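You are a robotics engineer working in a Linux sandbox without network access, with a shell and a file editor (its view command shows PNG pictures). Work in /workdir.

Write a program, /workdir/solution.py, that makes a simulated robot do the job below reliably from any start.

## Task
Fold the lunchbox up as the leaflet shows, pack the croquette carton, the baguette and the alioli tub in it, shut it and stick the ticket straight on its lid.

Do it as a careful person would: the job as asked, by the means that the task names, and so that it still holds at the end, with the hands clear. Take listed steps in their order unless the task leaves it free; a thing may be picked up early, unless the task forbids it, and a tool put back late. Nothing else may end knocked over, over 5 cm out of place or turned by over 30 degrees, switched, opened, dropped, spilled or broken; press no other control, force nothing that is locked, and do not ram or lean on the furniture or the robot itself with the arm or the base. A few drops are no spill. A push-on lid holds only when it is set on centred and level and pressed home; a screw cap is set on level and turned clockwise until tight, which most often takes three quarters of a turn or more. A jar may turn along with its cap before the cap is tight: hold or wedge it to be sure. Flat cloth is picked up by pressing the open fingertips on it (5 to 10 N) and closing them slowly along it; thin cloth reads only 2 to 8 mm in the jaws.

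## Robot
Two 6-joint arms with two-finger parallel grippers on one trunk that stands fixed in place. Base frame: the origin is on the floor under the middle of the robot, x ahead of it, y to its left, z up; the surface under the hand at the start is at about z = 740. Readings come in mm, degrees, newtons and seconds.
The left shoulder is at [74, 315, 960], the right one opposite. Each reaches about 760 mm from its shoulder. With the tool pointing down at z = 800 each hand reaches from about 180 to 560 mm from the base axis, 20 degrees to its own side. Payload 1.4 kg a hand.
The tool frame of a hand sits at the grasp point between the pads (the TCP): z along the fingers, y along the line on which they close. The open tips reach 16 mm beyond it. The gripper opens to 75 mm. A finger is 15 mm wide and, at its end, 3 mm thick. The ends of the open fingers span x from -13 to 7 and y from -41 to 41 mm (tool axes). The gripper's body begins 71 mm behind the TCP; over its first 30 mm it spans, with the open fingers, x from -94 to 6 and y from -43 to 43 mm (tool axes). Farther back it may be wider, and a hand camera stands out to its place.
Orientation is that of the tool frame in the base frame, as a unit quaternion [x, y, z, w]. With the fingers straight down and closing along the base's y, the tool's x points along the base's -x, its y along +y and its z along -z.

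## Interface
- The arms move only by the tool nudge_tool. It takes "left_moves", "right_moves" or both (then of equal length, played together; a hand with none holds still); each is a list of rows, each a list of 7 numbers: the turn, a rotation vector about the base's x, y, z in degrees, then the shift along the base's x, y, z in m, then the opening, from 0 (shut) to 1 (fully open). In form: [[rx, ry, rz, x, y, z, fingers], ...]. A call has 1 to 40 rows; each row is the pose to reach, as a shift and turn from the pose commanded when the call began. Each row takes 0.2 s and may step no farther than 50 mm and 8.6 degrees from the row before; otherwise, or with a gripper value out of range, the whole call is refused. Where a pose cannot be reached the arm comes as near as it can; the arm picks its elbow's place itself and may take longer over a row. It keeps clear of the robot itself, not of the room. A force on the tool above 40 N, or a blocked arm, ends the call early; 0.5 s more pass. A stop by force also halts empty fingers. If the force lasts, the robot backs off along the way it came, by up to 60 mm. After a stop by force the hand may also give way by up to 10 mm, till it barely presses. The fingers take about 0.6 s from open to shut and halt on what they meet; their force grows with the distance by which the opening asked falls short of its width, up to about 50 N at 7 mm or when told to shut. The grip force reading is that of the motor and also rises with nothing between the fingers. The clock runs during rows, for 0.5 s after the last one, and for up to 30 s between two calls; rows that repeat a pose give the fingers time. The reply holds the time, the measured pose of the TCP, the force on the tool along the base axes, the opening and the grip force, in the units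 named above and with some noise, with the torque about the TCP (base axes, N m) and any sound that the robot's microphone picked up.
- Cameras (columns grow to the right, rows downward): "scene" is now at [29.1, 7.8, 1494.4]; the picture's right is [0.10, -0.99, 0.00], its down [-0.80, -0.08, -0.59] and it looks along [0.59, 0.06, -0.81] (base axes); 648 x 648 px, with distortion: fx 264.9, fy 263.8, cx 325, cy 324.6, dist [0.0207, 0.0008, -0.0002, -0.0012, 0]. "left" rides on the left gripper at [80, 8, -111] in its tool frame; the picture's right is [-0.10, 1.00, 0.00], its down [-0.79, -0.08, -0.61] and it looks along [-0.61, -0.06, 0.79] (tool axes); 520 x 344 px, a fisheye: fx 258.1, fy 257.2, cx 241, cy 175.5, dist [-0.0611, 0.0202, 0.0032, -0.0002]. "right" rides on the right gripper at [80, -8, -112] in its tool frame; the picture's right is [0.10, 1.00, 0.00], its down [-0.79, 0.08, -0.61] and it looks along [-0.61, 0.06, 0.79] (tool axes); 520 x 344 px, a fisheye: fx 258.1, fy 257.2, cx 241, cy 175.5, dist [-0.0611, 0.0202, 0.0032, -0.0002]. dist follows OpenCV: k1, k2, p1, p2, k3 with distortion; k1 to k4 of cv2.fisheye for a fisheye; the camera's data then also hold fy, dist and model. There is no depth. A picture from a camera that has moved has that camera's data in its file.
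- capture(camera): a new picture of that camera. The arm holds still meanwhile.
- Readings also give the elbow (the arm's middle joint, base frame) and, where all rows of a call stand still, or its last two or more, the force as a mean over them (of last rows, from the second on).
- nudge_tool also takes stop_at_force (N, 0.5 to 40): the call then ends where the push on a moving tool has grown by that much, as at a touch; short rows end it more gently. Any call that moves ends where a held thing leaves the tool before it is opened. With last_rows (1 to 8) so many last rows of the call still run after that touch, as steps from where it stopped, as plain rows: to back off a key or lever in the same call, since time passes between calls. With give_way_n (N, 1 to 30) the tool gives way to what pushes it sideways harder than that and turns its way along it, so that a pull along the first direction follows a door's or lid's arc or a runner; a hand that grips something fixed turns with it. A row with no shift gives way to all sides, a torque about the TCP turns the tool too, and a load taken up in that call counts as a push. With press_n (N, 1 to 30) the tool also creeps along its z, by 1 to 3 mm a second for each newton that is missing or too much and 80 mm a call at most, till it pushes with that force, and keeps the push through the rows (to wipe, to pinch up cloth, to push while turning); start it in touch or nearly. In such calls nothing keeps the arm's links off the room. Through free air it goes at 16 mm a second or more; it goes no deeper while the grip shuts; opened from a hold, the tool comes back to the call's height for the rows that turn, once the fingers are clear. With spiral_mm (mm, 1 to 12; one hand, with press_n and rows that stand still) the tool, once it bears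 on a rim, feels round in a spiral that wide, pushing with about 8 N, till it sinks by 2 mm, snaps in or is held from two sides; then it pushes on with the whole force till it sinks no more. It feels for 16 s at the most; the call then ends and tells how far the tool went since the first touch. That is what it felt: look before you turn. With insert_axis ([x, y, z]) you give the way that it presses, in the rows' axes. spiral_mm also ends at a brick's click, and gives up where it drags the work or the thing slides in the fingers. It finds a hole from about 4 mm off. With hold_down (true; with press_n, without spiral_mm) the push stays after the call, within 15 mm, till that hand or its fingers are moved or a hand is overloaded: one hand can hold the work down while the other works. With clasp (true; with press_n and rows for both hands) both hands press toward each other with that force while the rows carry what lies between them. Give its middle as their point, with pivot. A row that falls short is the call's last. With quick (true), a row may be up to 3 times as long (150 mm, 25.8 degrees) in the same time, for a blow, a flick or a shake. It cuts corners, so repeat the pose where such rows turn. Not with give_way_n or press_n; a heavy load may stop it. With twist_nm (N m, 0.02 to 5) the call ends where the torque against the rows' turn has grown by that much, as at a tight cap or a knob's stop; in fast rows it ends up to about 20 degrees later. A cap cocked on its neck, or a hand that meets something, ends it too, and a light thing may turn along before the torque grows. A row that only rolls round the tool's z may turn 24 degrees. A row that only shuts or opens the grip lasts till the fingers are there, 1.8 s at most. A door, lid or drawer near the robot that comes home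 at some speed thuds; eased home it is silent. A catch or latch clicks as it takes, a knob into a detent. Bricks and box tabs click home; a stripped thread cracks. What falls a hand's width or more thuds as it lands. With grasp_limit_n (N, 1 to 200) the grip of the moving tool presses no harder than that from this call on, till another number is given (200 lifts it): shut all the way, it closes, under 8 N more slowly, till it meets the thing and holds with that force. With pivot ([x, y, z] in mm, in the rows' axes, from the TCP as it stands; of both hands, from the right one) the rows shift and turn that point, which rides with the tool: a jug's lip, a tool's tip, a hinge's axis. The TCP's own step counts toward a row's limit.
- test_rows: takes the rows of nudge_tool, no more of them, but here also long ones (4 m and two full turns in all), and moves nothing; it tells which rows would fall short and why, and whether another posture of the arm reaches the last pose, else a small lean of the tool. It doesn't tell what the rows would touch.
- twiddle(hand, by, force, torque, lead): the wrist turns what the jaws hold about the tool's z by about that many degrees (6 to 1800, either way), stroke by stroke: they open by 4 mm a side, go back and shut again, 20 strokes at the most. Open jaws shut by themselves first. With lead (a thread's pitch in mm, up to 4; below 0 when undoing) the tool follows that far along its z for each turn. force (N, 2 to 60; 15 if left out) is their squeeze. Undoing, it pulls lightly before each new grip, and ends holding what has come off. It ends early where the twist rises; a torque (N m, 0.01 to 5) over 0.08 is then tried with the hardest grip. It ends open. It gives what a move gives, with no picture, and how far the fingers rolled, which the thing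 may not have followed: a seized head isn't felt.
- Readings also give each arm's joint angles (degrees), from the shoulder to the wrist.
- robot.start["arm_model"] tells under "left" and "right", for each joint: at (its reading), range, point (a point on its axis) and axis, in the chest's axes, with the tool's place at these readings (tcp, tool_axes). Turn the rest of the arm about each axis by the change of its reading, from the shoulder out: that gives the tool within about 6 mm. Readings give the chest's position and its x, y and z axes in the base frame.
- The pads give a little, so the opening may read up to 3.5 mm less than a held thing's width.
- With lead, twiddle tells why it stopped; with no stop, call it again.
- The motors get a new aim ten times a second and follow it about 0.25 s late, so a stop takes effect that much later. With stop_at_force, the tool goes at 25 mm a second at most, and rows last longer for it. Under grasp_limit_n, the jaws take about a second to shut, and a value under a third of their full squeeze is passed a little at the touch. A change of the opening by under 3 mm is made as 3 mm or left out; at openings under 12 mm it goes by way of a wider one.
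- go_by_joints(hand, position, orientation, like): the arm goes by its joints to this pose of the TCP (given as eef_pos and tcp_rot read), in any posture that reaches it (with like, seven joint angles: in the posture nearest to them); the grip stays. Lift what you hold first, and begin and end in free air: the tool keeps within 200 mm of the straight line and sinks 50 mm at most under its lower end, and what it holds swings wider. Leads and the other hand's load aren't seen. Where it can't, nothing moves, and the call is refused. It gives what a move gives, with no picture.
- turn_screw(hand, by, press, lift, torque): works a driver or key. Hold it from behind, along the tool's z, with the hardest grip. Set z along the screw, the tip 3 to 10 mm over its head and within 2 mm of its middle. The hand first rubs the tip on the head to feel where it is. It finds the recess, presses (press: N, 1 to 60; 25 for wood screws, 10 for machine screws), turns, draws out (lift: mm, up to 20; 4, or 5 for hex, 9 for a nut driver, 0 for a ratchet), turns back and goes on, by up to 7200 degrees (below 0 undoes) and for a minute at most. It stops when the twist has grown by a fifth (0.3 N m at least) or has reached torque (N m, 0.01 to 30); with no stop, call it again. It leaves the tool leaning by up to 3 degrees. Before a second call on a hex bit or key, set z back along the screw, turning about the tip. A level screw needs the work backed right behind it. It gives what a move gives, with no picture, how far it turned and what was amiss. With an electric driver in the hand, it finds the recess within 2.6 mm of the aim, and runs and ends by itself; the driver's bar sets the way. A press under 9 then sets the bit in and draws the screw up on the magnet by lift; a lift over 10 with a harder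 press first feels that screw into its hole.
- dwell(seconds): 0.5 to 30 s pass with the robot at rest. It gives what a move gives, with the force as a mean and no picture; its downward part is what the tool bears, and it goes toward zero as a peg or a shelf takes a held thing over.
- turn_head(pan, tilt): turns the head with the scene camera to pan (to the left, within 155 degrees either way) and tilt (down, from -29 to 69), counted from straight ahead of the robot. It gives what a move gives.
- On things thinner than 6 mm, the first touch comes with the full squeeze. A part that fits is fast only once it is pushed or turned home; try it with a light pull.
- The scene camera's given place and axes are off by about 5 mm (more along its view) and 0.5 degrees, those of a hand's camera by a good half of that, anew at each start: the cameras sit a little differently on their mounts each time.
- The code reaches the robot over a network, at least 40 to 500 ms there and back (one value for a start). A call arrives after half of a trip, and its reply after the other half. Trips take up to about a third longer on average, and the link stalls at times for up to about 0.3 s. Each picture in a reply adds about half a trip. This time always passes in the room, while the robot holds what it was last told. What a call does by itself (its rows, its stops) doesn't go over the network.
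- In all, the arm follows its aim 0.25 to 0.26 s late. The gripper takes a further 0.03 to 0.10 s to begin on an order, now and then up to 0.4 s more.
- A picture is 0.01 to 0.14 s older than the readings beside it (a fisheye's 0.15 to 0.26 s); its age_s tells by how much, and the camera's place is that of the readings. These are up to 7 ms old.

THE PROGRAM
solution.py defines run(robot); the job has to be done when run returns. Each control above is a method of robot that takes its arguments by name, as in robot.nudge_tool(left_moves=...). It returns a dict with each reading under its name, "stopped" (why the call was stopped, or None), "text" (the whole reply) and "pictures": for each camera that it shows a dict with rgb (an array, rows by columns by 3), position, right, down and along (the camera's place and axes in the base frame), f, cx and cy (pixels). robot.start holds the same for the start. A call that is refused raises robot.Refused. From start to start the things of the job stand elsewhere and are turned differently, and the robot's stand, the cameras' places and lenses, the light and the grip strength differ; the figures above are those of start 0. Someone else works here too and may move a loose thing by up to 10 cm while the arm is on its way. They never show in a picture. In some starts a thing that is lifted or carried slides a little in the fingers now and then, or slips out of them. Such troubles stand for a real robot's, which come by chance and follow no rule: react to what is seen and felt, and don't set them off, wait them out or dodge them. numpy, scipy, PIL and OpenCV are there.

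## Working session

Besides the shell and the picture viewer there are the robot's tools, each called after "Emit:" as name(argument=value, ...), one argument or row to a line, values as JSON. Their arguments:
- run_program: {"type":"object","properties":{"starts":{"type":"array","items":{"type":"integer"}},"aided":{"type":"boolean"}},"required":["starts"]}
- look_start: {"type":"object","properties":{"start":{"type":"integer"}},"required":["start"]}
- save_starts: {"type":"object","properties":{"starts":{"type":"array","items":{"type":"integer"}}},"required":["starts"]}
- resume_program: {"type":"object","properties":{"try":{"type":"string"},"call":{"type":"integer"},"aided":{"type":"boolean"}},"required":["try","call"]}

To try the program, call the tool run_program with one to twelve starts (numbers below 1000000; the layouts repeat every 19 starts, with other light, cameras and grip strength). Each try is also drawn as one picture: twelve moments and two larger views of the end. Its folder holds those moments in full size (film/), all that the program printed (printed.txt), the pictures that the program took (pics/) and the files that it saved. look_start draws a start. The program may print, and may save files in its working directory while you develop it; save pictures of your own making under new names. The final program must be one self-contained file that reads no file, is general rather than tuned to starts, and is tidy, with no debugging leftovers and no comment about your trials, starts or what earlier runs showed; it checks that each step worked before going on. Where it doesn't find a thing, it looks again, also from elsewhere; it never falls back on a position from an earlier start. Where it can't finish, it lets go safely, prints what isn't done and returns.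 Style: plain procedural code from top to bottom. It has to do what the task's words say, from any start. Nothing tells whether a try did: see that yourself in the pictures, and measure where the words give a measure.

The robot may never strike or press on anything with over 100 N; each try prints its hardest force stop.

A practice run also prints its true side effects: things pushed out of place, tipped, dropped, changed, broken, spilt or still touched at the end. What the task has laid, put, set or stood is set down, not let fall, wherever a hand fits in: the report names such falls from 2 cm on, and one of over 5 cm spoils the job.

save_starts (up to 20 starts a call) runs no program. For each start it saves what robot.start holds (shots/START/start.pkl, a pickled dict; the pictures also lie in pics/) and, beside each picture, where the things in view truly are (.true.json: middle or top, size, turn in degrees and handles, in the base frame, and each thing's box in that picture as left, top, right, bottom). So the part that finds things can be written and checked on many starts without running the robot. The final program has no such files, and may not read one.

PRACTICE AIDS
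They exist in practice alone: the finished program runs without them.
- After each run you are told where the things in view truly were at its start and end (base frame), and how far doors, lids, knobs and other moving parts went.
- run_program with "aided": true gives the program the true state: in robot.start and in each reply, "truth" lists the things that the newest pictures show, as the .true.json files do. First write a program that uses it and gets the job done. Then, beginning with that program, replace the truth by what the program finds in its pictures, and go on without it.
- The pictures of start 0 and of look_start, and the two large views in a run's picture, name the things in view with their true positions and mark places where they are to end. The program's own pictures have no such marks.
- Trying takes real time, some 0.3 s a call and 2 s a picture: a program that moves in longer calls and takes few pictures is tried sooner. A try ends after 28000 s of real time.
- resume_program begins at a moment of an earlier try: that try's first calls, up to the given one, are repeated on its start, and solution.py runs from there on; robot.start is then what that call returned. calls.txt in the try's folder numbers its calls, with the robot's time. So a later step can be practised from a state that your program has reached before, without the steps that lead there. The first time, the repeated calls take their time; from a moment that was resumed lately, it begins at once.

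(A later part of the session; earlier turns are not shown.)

Emit:
run_program(
  starts=[2,8,9,10,11,12],
  aided=true,
)

```text
start 2: the program ran to its end; ended at 866 s after 611 calls; force stops 0; side effects: none; picture: runs/086_start2/film.png
truly, at the start (base frame, mm): lunchbox middle [408.0, 12.0, 741.0], turned -111.0 degrees; croquette carton middle [725.0, 191.0, 756.0], turned 180.0 degrees; lunchbox inside top [412.0, 11.0, 743.0], turned -111.0 degrees; baguette middle [525.0, 315.0, 755.0], turned -71.0 degrees; alioli tub middle [739.0, 339.0, 762.0], turned -168.0 degrees; ticket middle [731.0, -395.0, 815.0], turned -125.0 degrees; lunchbox right front ear middle [277.0, -74.0, 741.0], turned to -0.0 degrees (shut 90.0, open 0.0); lunchbox right outer wall middle [360.0, -114.0, 741.0], turned to 0.0 degrees (shut 90.0, open 0.0); lunchbox right wall top middle [348.0, -147.0, 741.0], turned to 0.0 degrees (shut 90.0, open 0.0); lunchbox front wall middle [322.0, 45.0, 741.0], turned to 0.0 degrees (shut 90.0, open 0.0); lunchbox right inner wall middle [336.0, -179.0, 741.0], turned to 0.0 degrees (shut 90.0, open 0.0); lunchbox right back ear middle [449.0, -140.0, 741.0], turned to 0.0 degrees (shut 90.0, open 0.0); lunchbox back wall middle [495.0, -21.0, 741.0], turned to -0.0 degrees (shut 90.0, open 0.0); lunchbox left front ear middle [368.0, 164.0, 741.0], turned to -0.0 degrees (shut 90.0, open 0.0); lunchbox left outer wall middle [456.0, 138.0, 741.0], turned to 0.0 degrees (shut 90.0, open 0.0); lunchbox right lid wing middle [540.0, -162.0, 741.0], turned to 0.0 degrees (shut 90.0, open 0.0)
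truly, at the end (base frame, mm): lunchbox middle [396.0, 1.0, 741.0], turned -89.0 degrees; croquette carton middle [725.0, 191.0, 756.0], turned 180.0 degrees; lunchbox inside top [400.0, 1.0, 743.0], turned -89.0 degrees; baguette middle [433.0, -16.0, 758.0], turned -89.0 degrees; alioli tub middle [739.0, 339.0, 762.0], turned -168.0 degrees; ticket middle [731.0, -395.0, 815.0], turned -125.0 degrees; lunchbox left lid wing middle [458.0, 117.0, 865.0], turned to 0.1 degrees (shut 90.0, open 0.0); leaflet middle [895.0, -77.0, 873.0], turned -93.0 degrees; lunchbox back wall middle [458.0, 1.0, 773.0], turned to 89.3 degrees (shut 90.0, open 0.0); lunchbox lid middle [459.0, 1.0, 864.0], turned to -0.3 degrees (shut 90.0, open 0.0); lunchbox left outer wall middle [395.0, 104.0, 773.0], turned to 89.6 degrees (shut 90.0, open 0.0); lunchbox left inner wall middle [395.0, 97.0, 773.0], turned to 88.7 degrees (shut 90.0, open 0.0); lunchbox left wall top middle [395.0, 101.0, 804.0], turned to 90.7 degrees (shut 90.0, open 0.0); lunchbox tuck flap middle [460.0, 1.0, 952.0], turned to -0.0 degrees (shut 90.0, open 0.0); lunchbox right lid wing middle [460.0, -114.0, 865.0], turned to 0.0 degrees (shut 90.0, open 0.0); lunchbox right wall top middle [397.0, -100.0, 804.0], turned to 91.6 degrees (shut 90.0, open 0.0)
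truly, parts that move: lunchbox right front ear turns from 90 (shut) to 0 (open) degrees: -0 at the start, -0 to 172 on the way, 89.5 at the end; lunchbox right outer wall turns from 90 (shut) to 0 (open) degrees: 0 at the start, 0 to 90.4 on the way, 89.6 at the end; lunchbox right wall top turns from 90 (shut) to 0 (open) degrees: 0 at the start, 0 to 99 on the way, 91.6 at the end; lunchbox front wall turns from 90 (shut) to 0 (open) degrees: 0 at the start, 0 to 130.7 on the way, 89.3 at the end; lunchbox right inner wall turns from 90 (shut) to 0 (open) degrees: 0 at the start, 0 to 100 on the way, 87.7 at the end; lunchbox right back ear turns from 90 (shut) to 0 (open) degrees: 0 at the start, 0 to 172 on the way, 89.6 at the end; lunchbox back wall turns from 90 (shut) to 0 (open) degrees: -0 at the start, -0.1 to 90 on the way, 89.3 at the end; lunchbox left front ear turns from 90 (shut) to 0 (open) degrees: -0 at the start, -0 to 172 on the way, 89.5 at the end
#539 pack the croquette carton: the croquette carton has moved
#574 pack the croquette carton: the croquette carton has moved
#611 pack the croquette carton: the croquette carton has moved
END enough 15

start 8: the program ran to its end; ended at 1357 s after 821 calls; force stops 0; side effects: none; picture: runs/086_start8/film.png
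truly, at the start (base frame, mm): lunchbox middle [432.0, -19.0, 741.0], turned -64.0 degrees; croquette carton middle [712.0, 230.0, 756.0], turned -166.0 degrees; lunchbox inside top [435.0, -17.0, 743.0], turned -64.0 degrees; baguette middle [501.0, 314.0, 755.0], turned -2.0 degrees; alioli tub middle [672.0, 366.0, 762.0], turned -1.0 degrees; ticket middle [652.0, -394.0, 815.0], turned -103.0 degrees; lunchbox right front ear middle [404.0, -173.0, 741.0], turned to -0.0 degrees (shut 90.0, open 0.0); lunchbox left inner wall middle [343.0, 165.0, 741.0], turned to 0.0 degrees (shut 90.0, open 0.0); lunchbox right inner wall middle [520.0, -203.0, 741.0], turned to 0.0 degrees (shut 90.0, open 0.0); lunchbox right wall top middle [505.0, -172.0, 741.0], turned to 0.0 degrees (shut 90.0, open 0.0); lunchbox left wall top middle [358.0, 134.0, 741.0], turned to 0.0 degrees (shut 90.0, open 0.0); lunchbox right outer wall middle [490.0, -140.0, 741.0], turned to 0.0 degrees (shut 90.0, open 0.0)
truly, at the end (base frame, mm): ticket middle [402.0, -19.0, 804.0], turned -87.0 degrees; lunchbox right wall top middle [401.0, -98.0, 804.0], turned to 93.3 degrees (shut 90.0, open 0.0); lunchbox left wall top middle [400.0, 102.0, 804.0], turned to 91.0 degrees (shut 90.0, open 0.0); lunchbox right outer wall middle [402.0, -101.0, 773.0], turned to 89.6 degrees (shut 90.0, open 0.0); lunchbox left outer wall middle [400.0, 106.0, 773.0], turned to 89.6 degrees (shut 90.0, open 0.0); lunchbox right inner wall middle [401.0, -94.0, 773.0], turned to 86.1 degrees (shut 90.0, open 0.0); lunchbox right lid wing middle [402.0, -90.0, 779.0], turned to 89.0 degrees (shut 90.0, open 0.0); lunchbox left inner wall middle [400.0, 99.0, 773.0], turned to 88.4 degrees (shut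 90.0, open 0.0); lunchbox left lid wing middle [400.0, 95.0, 779.0], turned to 89.1 degrees (shut 90.0, open 0.0)
truly, parts that move: lunchbox right front ear turns from 90 (shut) to 0 (open) degrees: -0 at the start, -0 to 172 on the way, 89.5 at the end; lunchbox left inner wall turns from 90 (shut) to 0 (open) degrees: 0 at the start, -0.6 to 107 on the way, 88.4 at the end; lunchbox right inner wall turns from 90 (shut) to 0 (open) degrees: 0 at the start, 0 to 96.3 on the way, 86.1 at the end; lunchbox right wall top turns from 90 (shut) to 0 (open) degrees: 0 at the start, 0 to 98.6 on the way, 93.3 at the end; lunchbox left wall top turns from 90 (shut) to 0 (open) degrees: 0 at the start, 0 to 99.1 on the way, 91 at the end; lunchbox right outer wall turns from 90 (shut) to 0 (open) degrees: 0 at the start, 0 to 90.4 on the way, 89.6 at the end; lunchbox left outer wall turns from 90 (shut) to 0 (open) degrees: 0 at the start, 0 to 90.4 on the way, 89.6 at the end; lunchbox left back ear turns from 90 (shut) to 0 (open) degrees: 0 at the start, 0 to 172 on the way, 89.6 at the end

start 9: the program ran to its end; ended at 1290 s after 915 calls; force stops 0; side effects: none; picture: runs/086_start9/film.png
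truly, at the start (base frame, mm): lunchbox middle [322.0, -9.0, 741.0], turned -73.0 degrees; croquette carton middle [490.0, 334.0, 756.0], turned -24.0 degrees; lunchbox inside top [326.0, -7.0, 743.0], turned -73.0 degrees; baguette middle [499.0, 514.0, 755.0], turned 124.0 degrees; alioli tub middle [621.0, 377.0, 762.0], turned -119.0 degrees; ticket middle [533.0, -311.0, 815.0], turned -74.0 degrees; lunchbox front wall middle [234.0, -36.0, 741.0], turned to 0.0 degrees (shut 90.0, open 0.0); lunchbox left front ear middle [197.0, 87.0, 741.0], turned to -0.0 degrees (shut 90.0, open 0.0); lunchbox left outer wall middle [283.0, 121.0, 741.0], turned to 0.0 degrees (shut 90.0, open 0.0); lunchbox back wall middle [411.0, 19.0, 741.0], turned to -0.0 degrees (shut 90.0, open 0.0); lunchbox right front ear middle [272.0, -157.0, 741.0], turned to -0.0 degrees (shut 90.0, open 0.0); lunchbox right outer wall middle [362.0, -138.0, 741.0], turned to 0.0 degrees (shut 90.0, open 0.0); lunchbox left wall top middle [273.0, 154.0, 741.0], turned to 0.0 degrees (shut 90.0, open 0.0); lunchbox left inner wall middle [263.0, 187.0, 741.0], turned to 0.0 degrees (shut 90.0, open 0.0); lunchbox left back ear middle [373.0, 140.0, 741.0], turned to 0.0 degrees (shut 90.0, open 0.0); lunchbox right wall top middle [372.0, -171.0, 741.0], turned to 0.0 degrees (shut 90.0, open 0.0)
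truly, at the end (base frame, mm): ticket middle [424.0, -21.0, 804.0], turned -88.0 degrees; label feeder middle [574.0, -299.0, 777.0], turned -74.0 degrees; lunchbox right wall top middle [421.0, -99.0, 804.0], turned to 92.7 degrees (shut 90.0, open 0.0); lunchbox left wall top middle [417.0, 101.0, 804.0], turned to 93.7 degrees (shut 90.0, open 0.0); lunchbox right outer wall middle [422.0, -102.0, 773.0], turned to 89.6 degrees (shut 90.0, open 0.0); lunchbox left outer wall middle [417.0, 105.0, 773.0], turned to 89.6 degrees (shut 90.0, open 0.0); lunchbox right inner wall middle [421.0, -95.0, 773.0], turned to 86.7 degrees (shut 90.0, open 0.0); lunchbox left inner wall middle [417.0, 98.0, 773.0], turned to 85.7 degrees (shut 90.0, open 0.0); lunchbox left lid wing middle [418.0, 94.0, 779.0], turned to 89.0 degrees (shut 90.0, open 0.0)
truly, parts that move: lunchbox front wall turns from 90 (shut) to 0 (open) degrees: 0 at the start, 0 to 122.7 on the way, 89.2 at the end; lunchbox left front ear turns from 90 (shut) to 0 (open) degrees: -0 at the start, -0 to 172 on the way, 89.5 at the end; lunchbox left outer wall turns from 90 (shut) to 0 (open) degrees: 0 at the start, 0 to 90.4 on the way, 89.6 at the end; lunchbox back wall turns from 90 (shut) to 0 (open) degrees: -0 at the start, -0 to 91.2 on the way, 91.2 at the end; lunchbox right front ear turns from 90 (shut) to 0 (open) degrees: -0 at the start, -0 to 172 on the way, 89.5 at the end; lunchbox right outer wall turns from 90 (shut) to 0 (open) degrees: 0 at the start, 0 to 90.4 on the way, 89.6 at the end; lunchbox left wall top turns from 90 (shut) to 0 (open) degrees: 0 at the start, 0 to 98.7 on the way, 93.7 at the end; lunchbox left inner wall turns from 90 (shut) to 0 (open) degrees: 0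 at the start, 0 to 97.5 on the way, 85.7 at the end
#805 shut the lid: it did not take

start 10: the program ran to its end; ended at 1389 s after 835 calls; force stops 0; side effects: none; picture: runs/086_start10/film.png
truly, at the start (base frame, mm): lunchbox middle [305.0, 19.0, 741.0], turned -100.0 degrees; croquette carton middle [444.0, 443.0, 756.0], turned -89.0 degrees; lunchbox inside top [309.0, 18.0, 743.0], turned -100.0 degrees; baguette middle [526.0, 272.0, 755.0], turned -91.0 degrees; alioli tub middle [591.0, 484.0, 762.0], turned 149.0 degrees; ticket middle [360.0, -396.0, 815.0], turned -82.0 degrees; lunchbox right outer wall middle [281.0, -114.0, 741.0], turned to 0.0 degrees (shut 90.0, open 0.0); lunchbox right front ear middle [192.0, -90.0, 741.0], turned to -0.0 degrees (shut 90.0, open 0.0); lunchbox right wall top middle [275.0, -148.0, 741.0], turned to 0.0 degrees (shut 90.0, open 0.0); lunchbox front wall middle [213.0, 35.0, 741.0], turned to 0.0 degrees (shut 90.0, open 0.0); lunchbox right back ear middle [373.0, -122.0, 741.0], turned to 0.0 degrees (shut 90.0, open 0.0); lunchbox right inner wall middle [269.0, -182.0, 741.0], turned to 0.0 degrees (shut 90.0, open 0.0); lunchbox back wall middle [396.0, 3.0, 741.0], turned to -0.0 degrees (shut 90.0, open 0.0); lunchbox right lid wing middle [467.0, -127.0, 741.0], turned to 0.0 degrees (shut 90.0, open 0.0); lunchbox left outer wall middle [328.0, 152.0, 741.0], turned to 0.0 degrees (shut 90.0, open 0.0); lunchbox left front ear middle [237.0, 161.0, 741.0], turned to -0.0 degrees (shut 90.0, open 0.0)
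truly, at the end (base frame, mm): ticket middle [412.0, -23.0, 804.0], turned -85.0 degrees; label feeder middle [403.0, -390.0, 777.0], turned -82.0 degrees; lunchbox left wall top middle [401.0, 97.0, 804.0], turned to 92.0 degrees (shut 90.0, open 0.0); lunchbox right wall top middle [413.0, -103.0, 804.0], turned to 93.3 degrees (shut 90.0, open 0.0); lunchbox left outer wall middle [401.0, 101.0, 773.0], turned to 89.6 degrees (shut 90.0, open 0.0); lunchbox right outer wall middle [413.0, -106.0, 773.0], turned to 89.6 degrees (shut 90.0, open 0.0); lunchbox left inner wall middle [401.0, 93.0, 773.0], turned to 87.4 degrees (shut 90.0, open 0.0); lunchbox left lid wing middle [401.0, 90.0, 779.0], turned to 89.0 degrees (shut 90.0, open 0.0); lunchbox right inner wall middle [412.0, -99.0, 773.0], turned to 86.0 degrees (shut 90.0, open 0.0); lunchbox right lid wing middle [412.0, -95.0, 779.0], turned to 89.0 degrees (shut 90.0, open 0.0)
truly, parts that move: lunchbox right outer wall turns from 90 (shut) to 0 (open) degrees: 0 at the start, 0 to 90.4 on the way, 89.6 at the end; lunchbox right front ear turns from 90 (shut) to 0 (open) degrees: -0 at the start, -0 to 172 on the way, 89.5 at the end; lunchbox right wall top turns from 90 (shut) to 0 (open) degrees: 0 at the start, 0 to 99.7 on the way, 93.3 at the end; lunchbox front wall turns from 90 (shut) to 0 (open) degrees: 0 at the start, 0 to 125.7 on the way, 89.2 at the end; lunchbox right back ear turns from 90 (shut) to 0 (open) degrees: 0 at the start, 0 to 172 on the way, 89.6 at the end; lunchbox right inner wall turns from 90 (shut) to 0 (open) degrees: 0 at the start, 0 to 100.1 on the way, 86 at the end; lunchbox back wall turns from 90 (shut) to 0 (open) degrees: -0 at the start, -0 to 91.2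 on the way, 91.2 at the end; lunchbox right lid wing turns from 90 (shut) to 0 (open) degrees: 0 at the start, 0 to 155.4 on the way, 89 at the end

start 11: the program ran to its end; ended at 1533 s after 951 calls; force stops 1, the hardest at 40 N; side effects: none; picture: runs/086_start11/film.png
truly, at the start (base frame, mm): lunchbox middle [245.0, -22.0, 741.0], turned -99.0 degrees; croquette carton middle [585.0, 176.0, 756.0], turned -87.0 degrees; lunchbox inside top [249.0, -22.0, 743.0], turned -99.0 degrees; baguette middle [432.0, 222.0, 755.0], turned -143.0 degrees; alioli tub middle [680.0, 321.0, 762.0], turned -172.0 degrees; ticket middle [513.0, -351.0, 815.0], turned -51.0 degrees; lunchbox right back ear middle [317.0, -162.0, 741.0], turned to 0.0 degrees (shut 90.0, open 0.0); lunchbox right outer wall middle [225.0, -155.0, 741.0], turned to 0.0 degrees (shut 90.0, open 0.0); lunchbox back wall middle [337.0, -36.0, 741.0], turned to -0.0 degrees (shut 90.0, open 0.0); lunchbox right wall top middle [220.0, -190.0, 741.0], turned to 0.0 degrees (shut 90.0, open 0.0); lunchbox right lid wing middle [411.0, -164.0, 741.0], turned to 0.0 degrees (shut 90.0, open 0.0); lunchbox right inner wall middle [215.0, -224.0, 741.0], turned to 0.0 degrees (shut 90.0, open 0.0); lunchbox lid middle [428.0, -50.0, 741.0], turned to -0.0 degrees (shut 90.0, open 0.0); lunchbox right front ear middle [135.0, -134.0, 741.0], turned to -0.0 degrees (shut 90.0, open 0.0); lunchbox front wall middle [154.0, -8.0, 741.0], turned to 0.0 degrees (shut 90.0, open 0.0); lunchbox tuck flap middle [514.0, -63.0, 741.0], turned to -0.0 degrees (shut 90.0, open 0.0)
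truly, at the end (base frame, mm): ticket middle [415.0, -25.0, 804.0], turned -86.0 degrees; label feeder middle [546.0, -324.0, 777.0], turned -51.0 degrees; lunchbox right wall top middle [413.0, -102.0, 804.0], turned to 93.1 degrees (shut 90.0, open 0.0); lunchbox left wall top middle [402.0, 98.0, 804.0], turned to 93.6 degrees (shut 90.0, open 0.0); lunchbox left outer wall middle [401.0, 101.0, 773.0], turned to 89.6 degrees (shut 90.0, open 0.0); lunchbox right outer wall middle [413.0, -105.0, 773.0], turned to 89.6 degrees (shut 90.0, open 0.0); lunchbox right inner wall middle [413.0, -98.0, 773.0], turned to 86.3 degrees (shut 90.0, open 0.0); lunchbox left inner wall middle [402.0, 94.0, 773.0], turned to 85.8 degrees (shut 90.0, open 0.0); lunchbox right lid wing middle [413.0, -94.0, 779.0], turned to 89.0 degrees (shut 90.0, open 0.0); lunchbox left lid wing middle [402.0, 90.0, 779.0], turned to 89.0 degrees (shut 90.0, open 0.0)
truly, parts that move: lunchbox right back ear turns from 90 (shut) to 0 (open) degrees: 0 at the start, 0 to 172 on the way, 89.5 at the end; lunchbox right outer wall turns from 90 (shut) to 0 (open) degrees: 0 at the start, 0 to 90.4 on the way, 89.6 at the end; lunchbox back wall turns from 90 (shut) to 0 (open) degrees: -0 at the start, -0 to 91.2 on the way, 91.1 at the end; lunchbox right wall top turns from 90 (shut) to 0 (open) degrees: 0 at the start, 0 to 99.6 on the way, 93.1 at the end; lunchbox right lid wing turns from 90 (shut) to 0 (open) degrees: 0 at the start, 0 to 154.8 on the way, 89 at the end; lunchbox right inner wall turns from 90 (shut) to 0 (open) degrees: 0 at the start, -0.1 to 102.9 on the way, 86.3 at the end; lunchbox lid turns from 90 (shut) to 0 (open) degrees: -0 at the start, -3.9 to 91.1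 on the way, 91 at the end; lunchbox right front ear turns from 90 (shut) to 0 (open) degrees: -0 at the start, -0 to 165.2 on the way, 89.5 at the end

start 12: the program ran to its end; ended at 1485 s after 960 calls; force stops 0; side effects: none; picture: runs/086_start12/film.png
truly, at the start (base frame, mm): lunchbox middle [314.0, -50.0, 741.0], turned -73.0 degrees; croquette carton middle [390.0, 237.0, 756.0], turned 104.0 degrees; lunchbox inside top [318.0, -49.0, 743.0], turned -73.0 degrees; baguette middle [579.0, 191.0, 755.0], turned 179.0 degrees; alioli tub middle [527.0, 262.0, 762.0], turned 164.0 degrees; ticket middle [552.0, -406.0, 815.0], turned -118.0 degrees; lunchbox front wall middle [226.0, -77.0, 741.0], turned to 0.0 degrees (shut 90.0, open 0.0); lunchbox right outer wall middle [354.0, -179.0, 741.0], turned to 0.0 degrees (shut 90.0, open 0.0); lunchbox back wall middle [404.0, -23.0, 741.0], turned to -0.0 degrees (shut 90.0, open 0.0); lunchbox right front ear middle [264.0, -198.0, 741.0], turned to -0.0 degrees (shut 90.0, open 0.0); lunchbox right wall top middle [364.0, -212.0, 741.0], turned to 0.0 degrees (shut 90.0, open 0.0); lunchbox right back ear middle [439.0, -145.0, 741.0], turned to 0.0 degrees (shut 90.0, open 0.0); lunchbox right inner wall middle [374.0, -245.0, 741.0], turned to 0.0 degrees (shut 90.0, open 0.0); lunchbox left outer wall middle [275.0, 79.0, 741.0], turned to 0.0 degrees (shut 90.0, open 0.0); lunchbox left front ear middle [190.0, 45.0, 741.0], turned to -0.0 degrees (shut 90.0, open 0.0); lunchbox left back ear middle [365.0, 99.0, 741.0], turned to 0.0 degrees (shut 90.0, open 0.0)
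truly, at the end (base frame, mm): ticket middle [402.0, -20.0, 804.0], turned -85.0 degrees; label feeder middle [589.0, -426.0, 777.0], turned -118.0 degrees; lunchbox right wall top middle [404.0, -101.0, 804.0], turned to 93.3 degrees (shut 90.0, open 0.0); lunchbox left wall top middle [396.0, 99.0, 804.0], turned to 93.6 degrees (shut 90.0, open 0.0); lunchbox right outer wall middle [404.0, -104.0, 773.0], turned to 89.6 degrees (shut 90.0, open 0.0); lunchbox left outer wall middle [396.0, 103.0, 773.0], turned to 89.6 degrees (shut 90.0, open 0.0); lunchbox right inner wall middle [404.0, -97.0, 773.0], turned to 86.0 degrees (shut 90.0, open 0.0); lunchbox right lid wing middle [404.0, -93.0, 779.0], turned to 89.0 degrees (shut 90.0, open 0.0); lunchbox left inner wall middle [396.0, 95.0, 773.0], turned to 85.7 degrees (shut 90.0, open 0.0); lunchbox left lid wing middle [396.0, 91.0, 779.0], turned to 89.0 degrees (shut 90.0, open 0.0)
truly, parts that move: lunchbox front wall turns from 90 (shut) to 0 (open) degrees: 0 at the start, 0 to 127.9 on the way, 89.2 at the end; lunchbox right outer wall turns from 90 (shut) to 0 (open) degrees: 0 at the start, 0 to 90.4 on the way, 89.6 at the end; lunchbox back wall turns from 90 (shut) to 0 (open) degrees: -0 at the start, -0 to 91.2 on the way, 91.1 at the end; lunchbox right front ear turns from 90 (shut) to 0 (open) degrees: -0 at the start, -0 to 172 on the way, 89.5 at the end; lunchbox right wall top turns from 90 (shut) to 0 (open) degrees: 0 at the start, 0 to 98.9 on the way, 93.3 at the end; lunchbox right back ear turns from 90 (shut) to 0 (open) degrees: 0 at the start, 0 to 172 on the way, 89.5 at the end; lunchbox right inner wall turns from 90 (shut) to 0 (open) degrees: 0 at the start, -0.2 to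 98.4 on the way, 86 at the end; lunchbox left outer wall turns from 90 (shut) to 0 (open) degrees: 0 at the start, 0 to 90.4 on the way, 89.6 at the end
#642 pack the croquette carton: the croquette carton slipped out of the fingers
```

```bash
cd /workdir && ls && wc -l src/*.py
```

```text
boxm.py
build.py
cal5.py
core.py
data
dbg.py
dev.py
dry.py
e1.py
e2.py
lib0.py
lid.py
mk.py
model.py
pack.py
pics
runs
shots
solution.py
src
start0
steps.py
ticket.py
tmp
  405 src/a_motion.py
  117 src/b_model.py
  204 src/c_sight.py
  210 src/c_track.py
  431 src/d_tray.py
  198 src/e_pack.py
  165 src/f_lid.py
   79 src/g_ticket.py
   66 src/h_run.py
 1875 total
```

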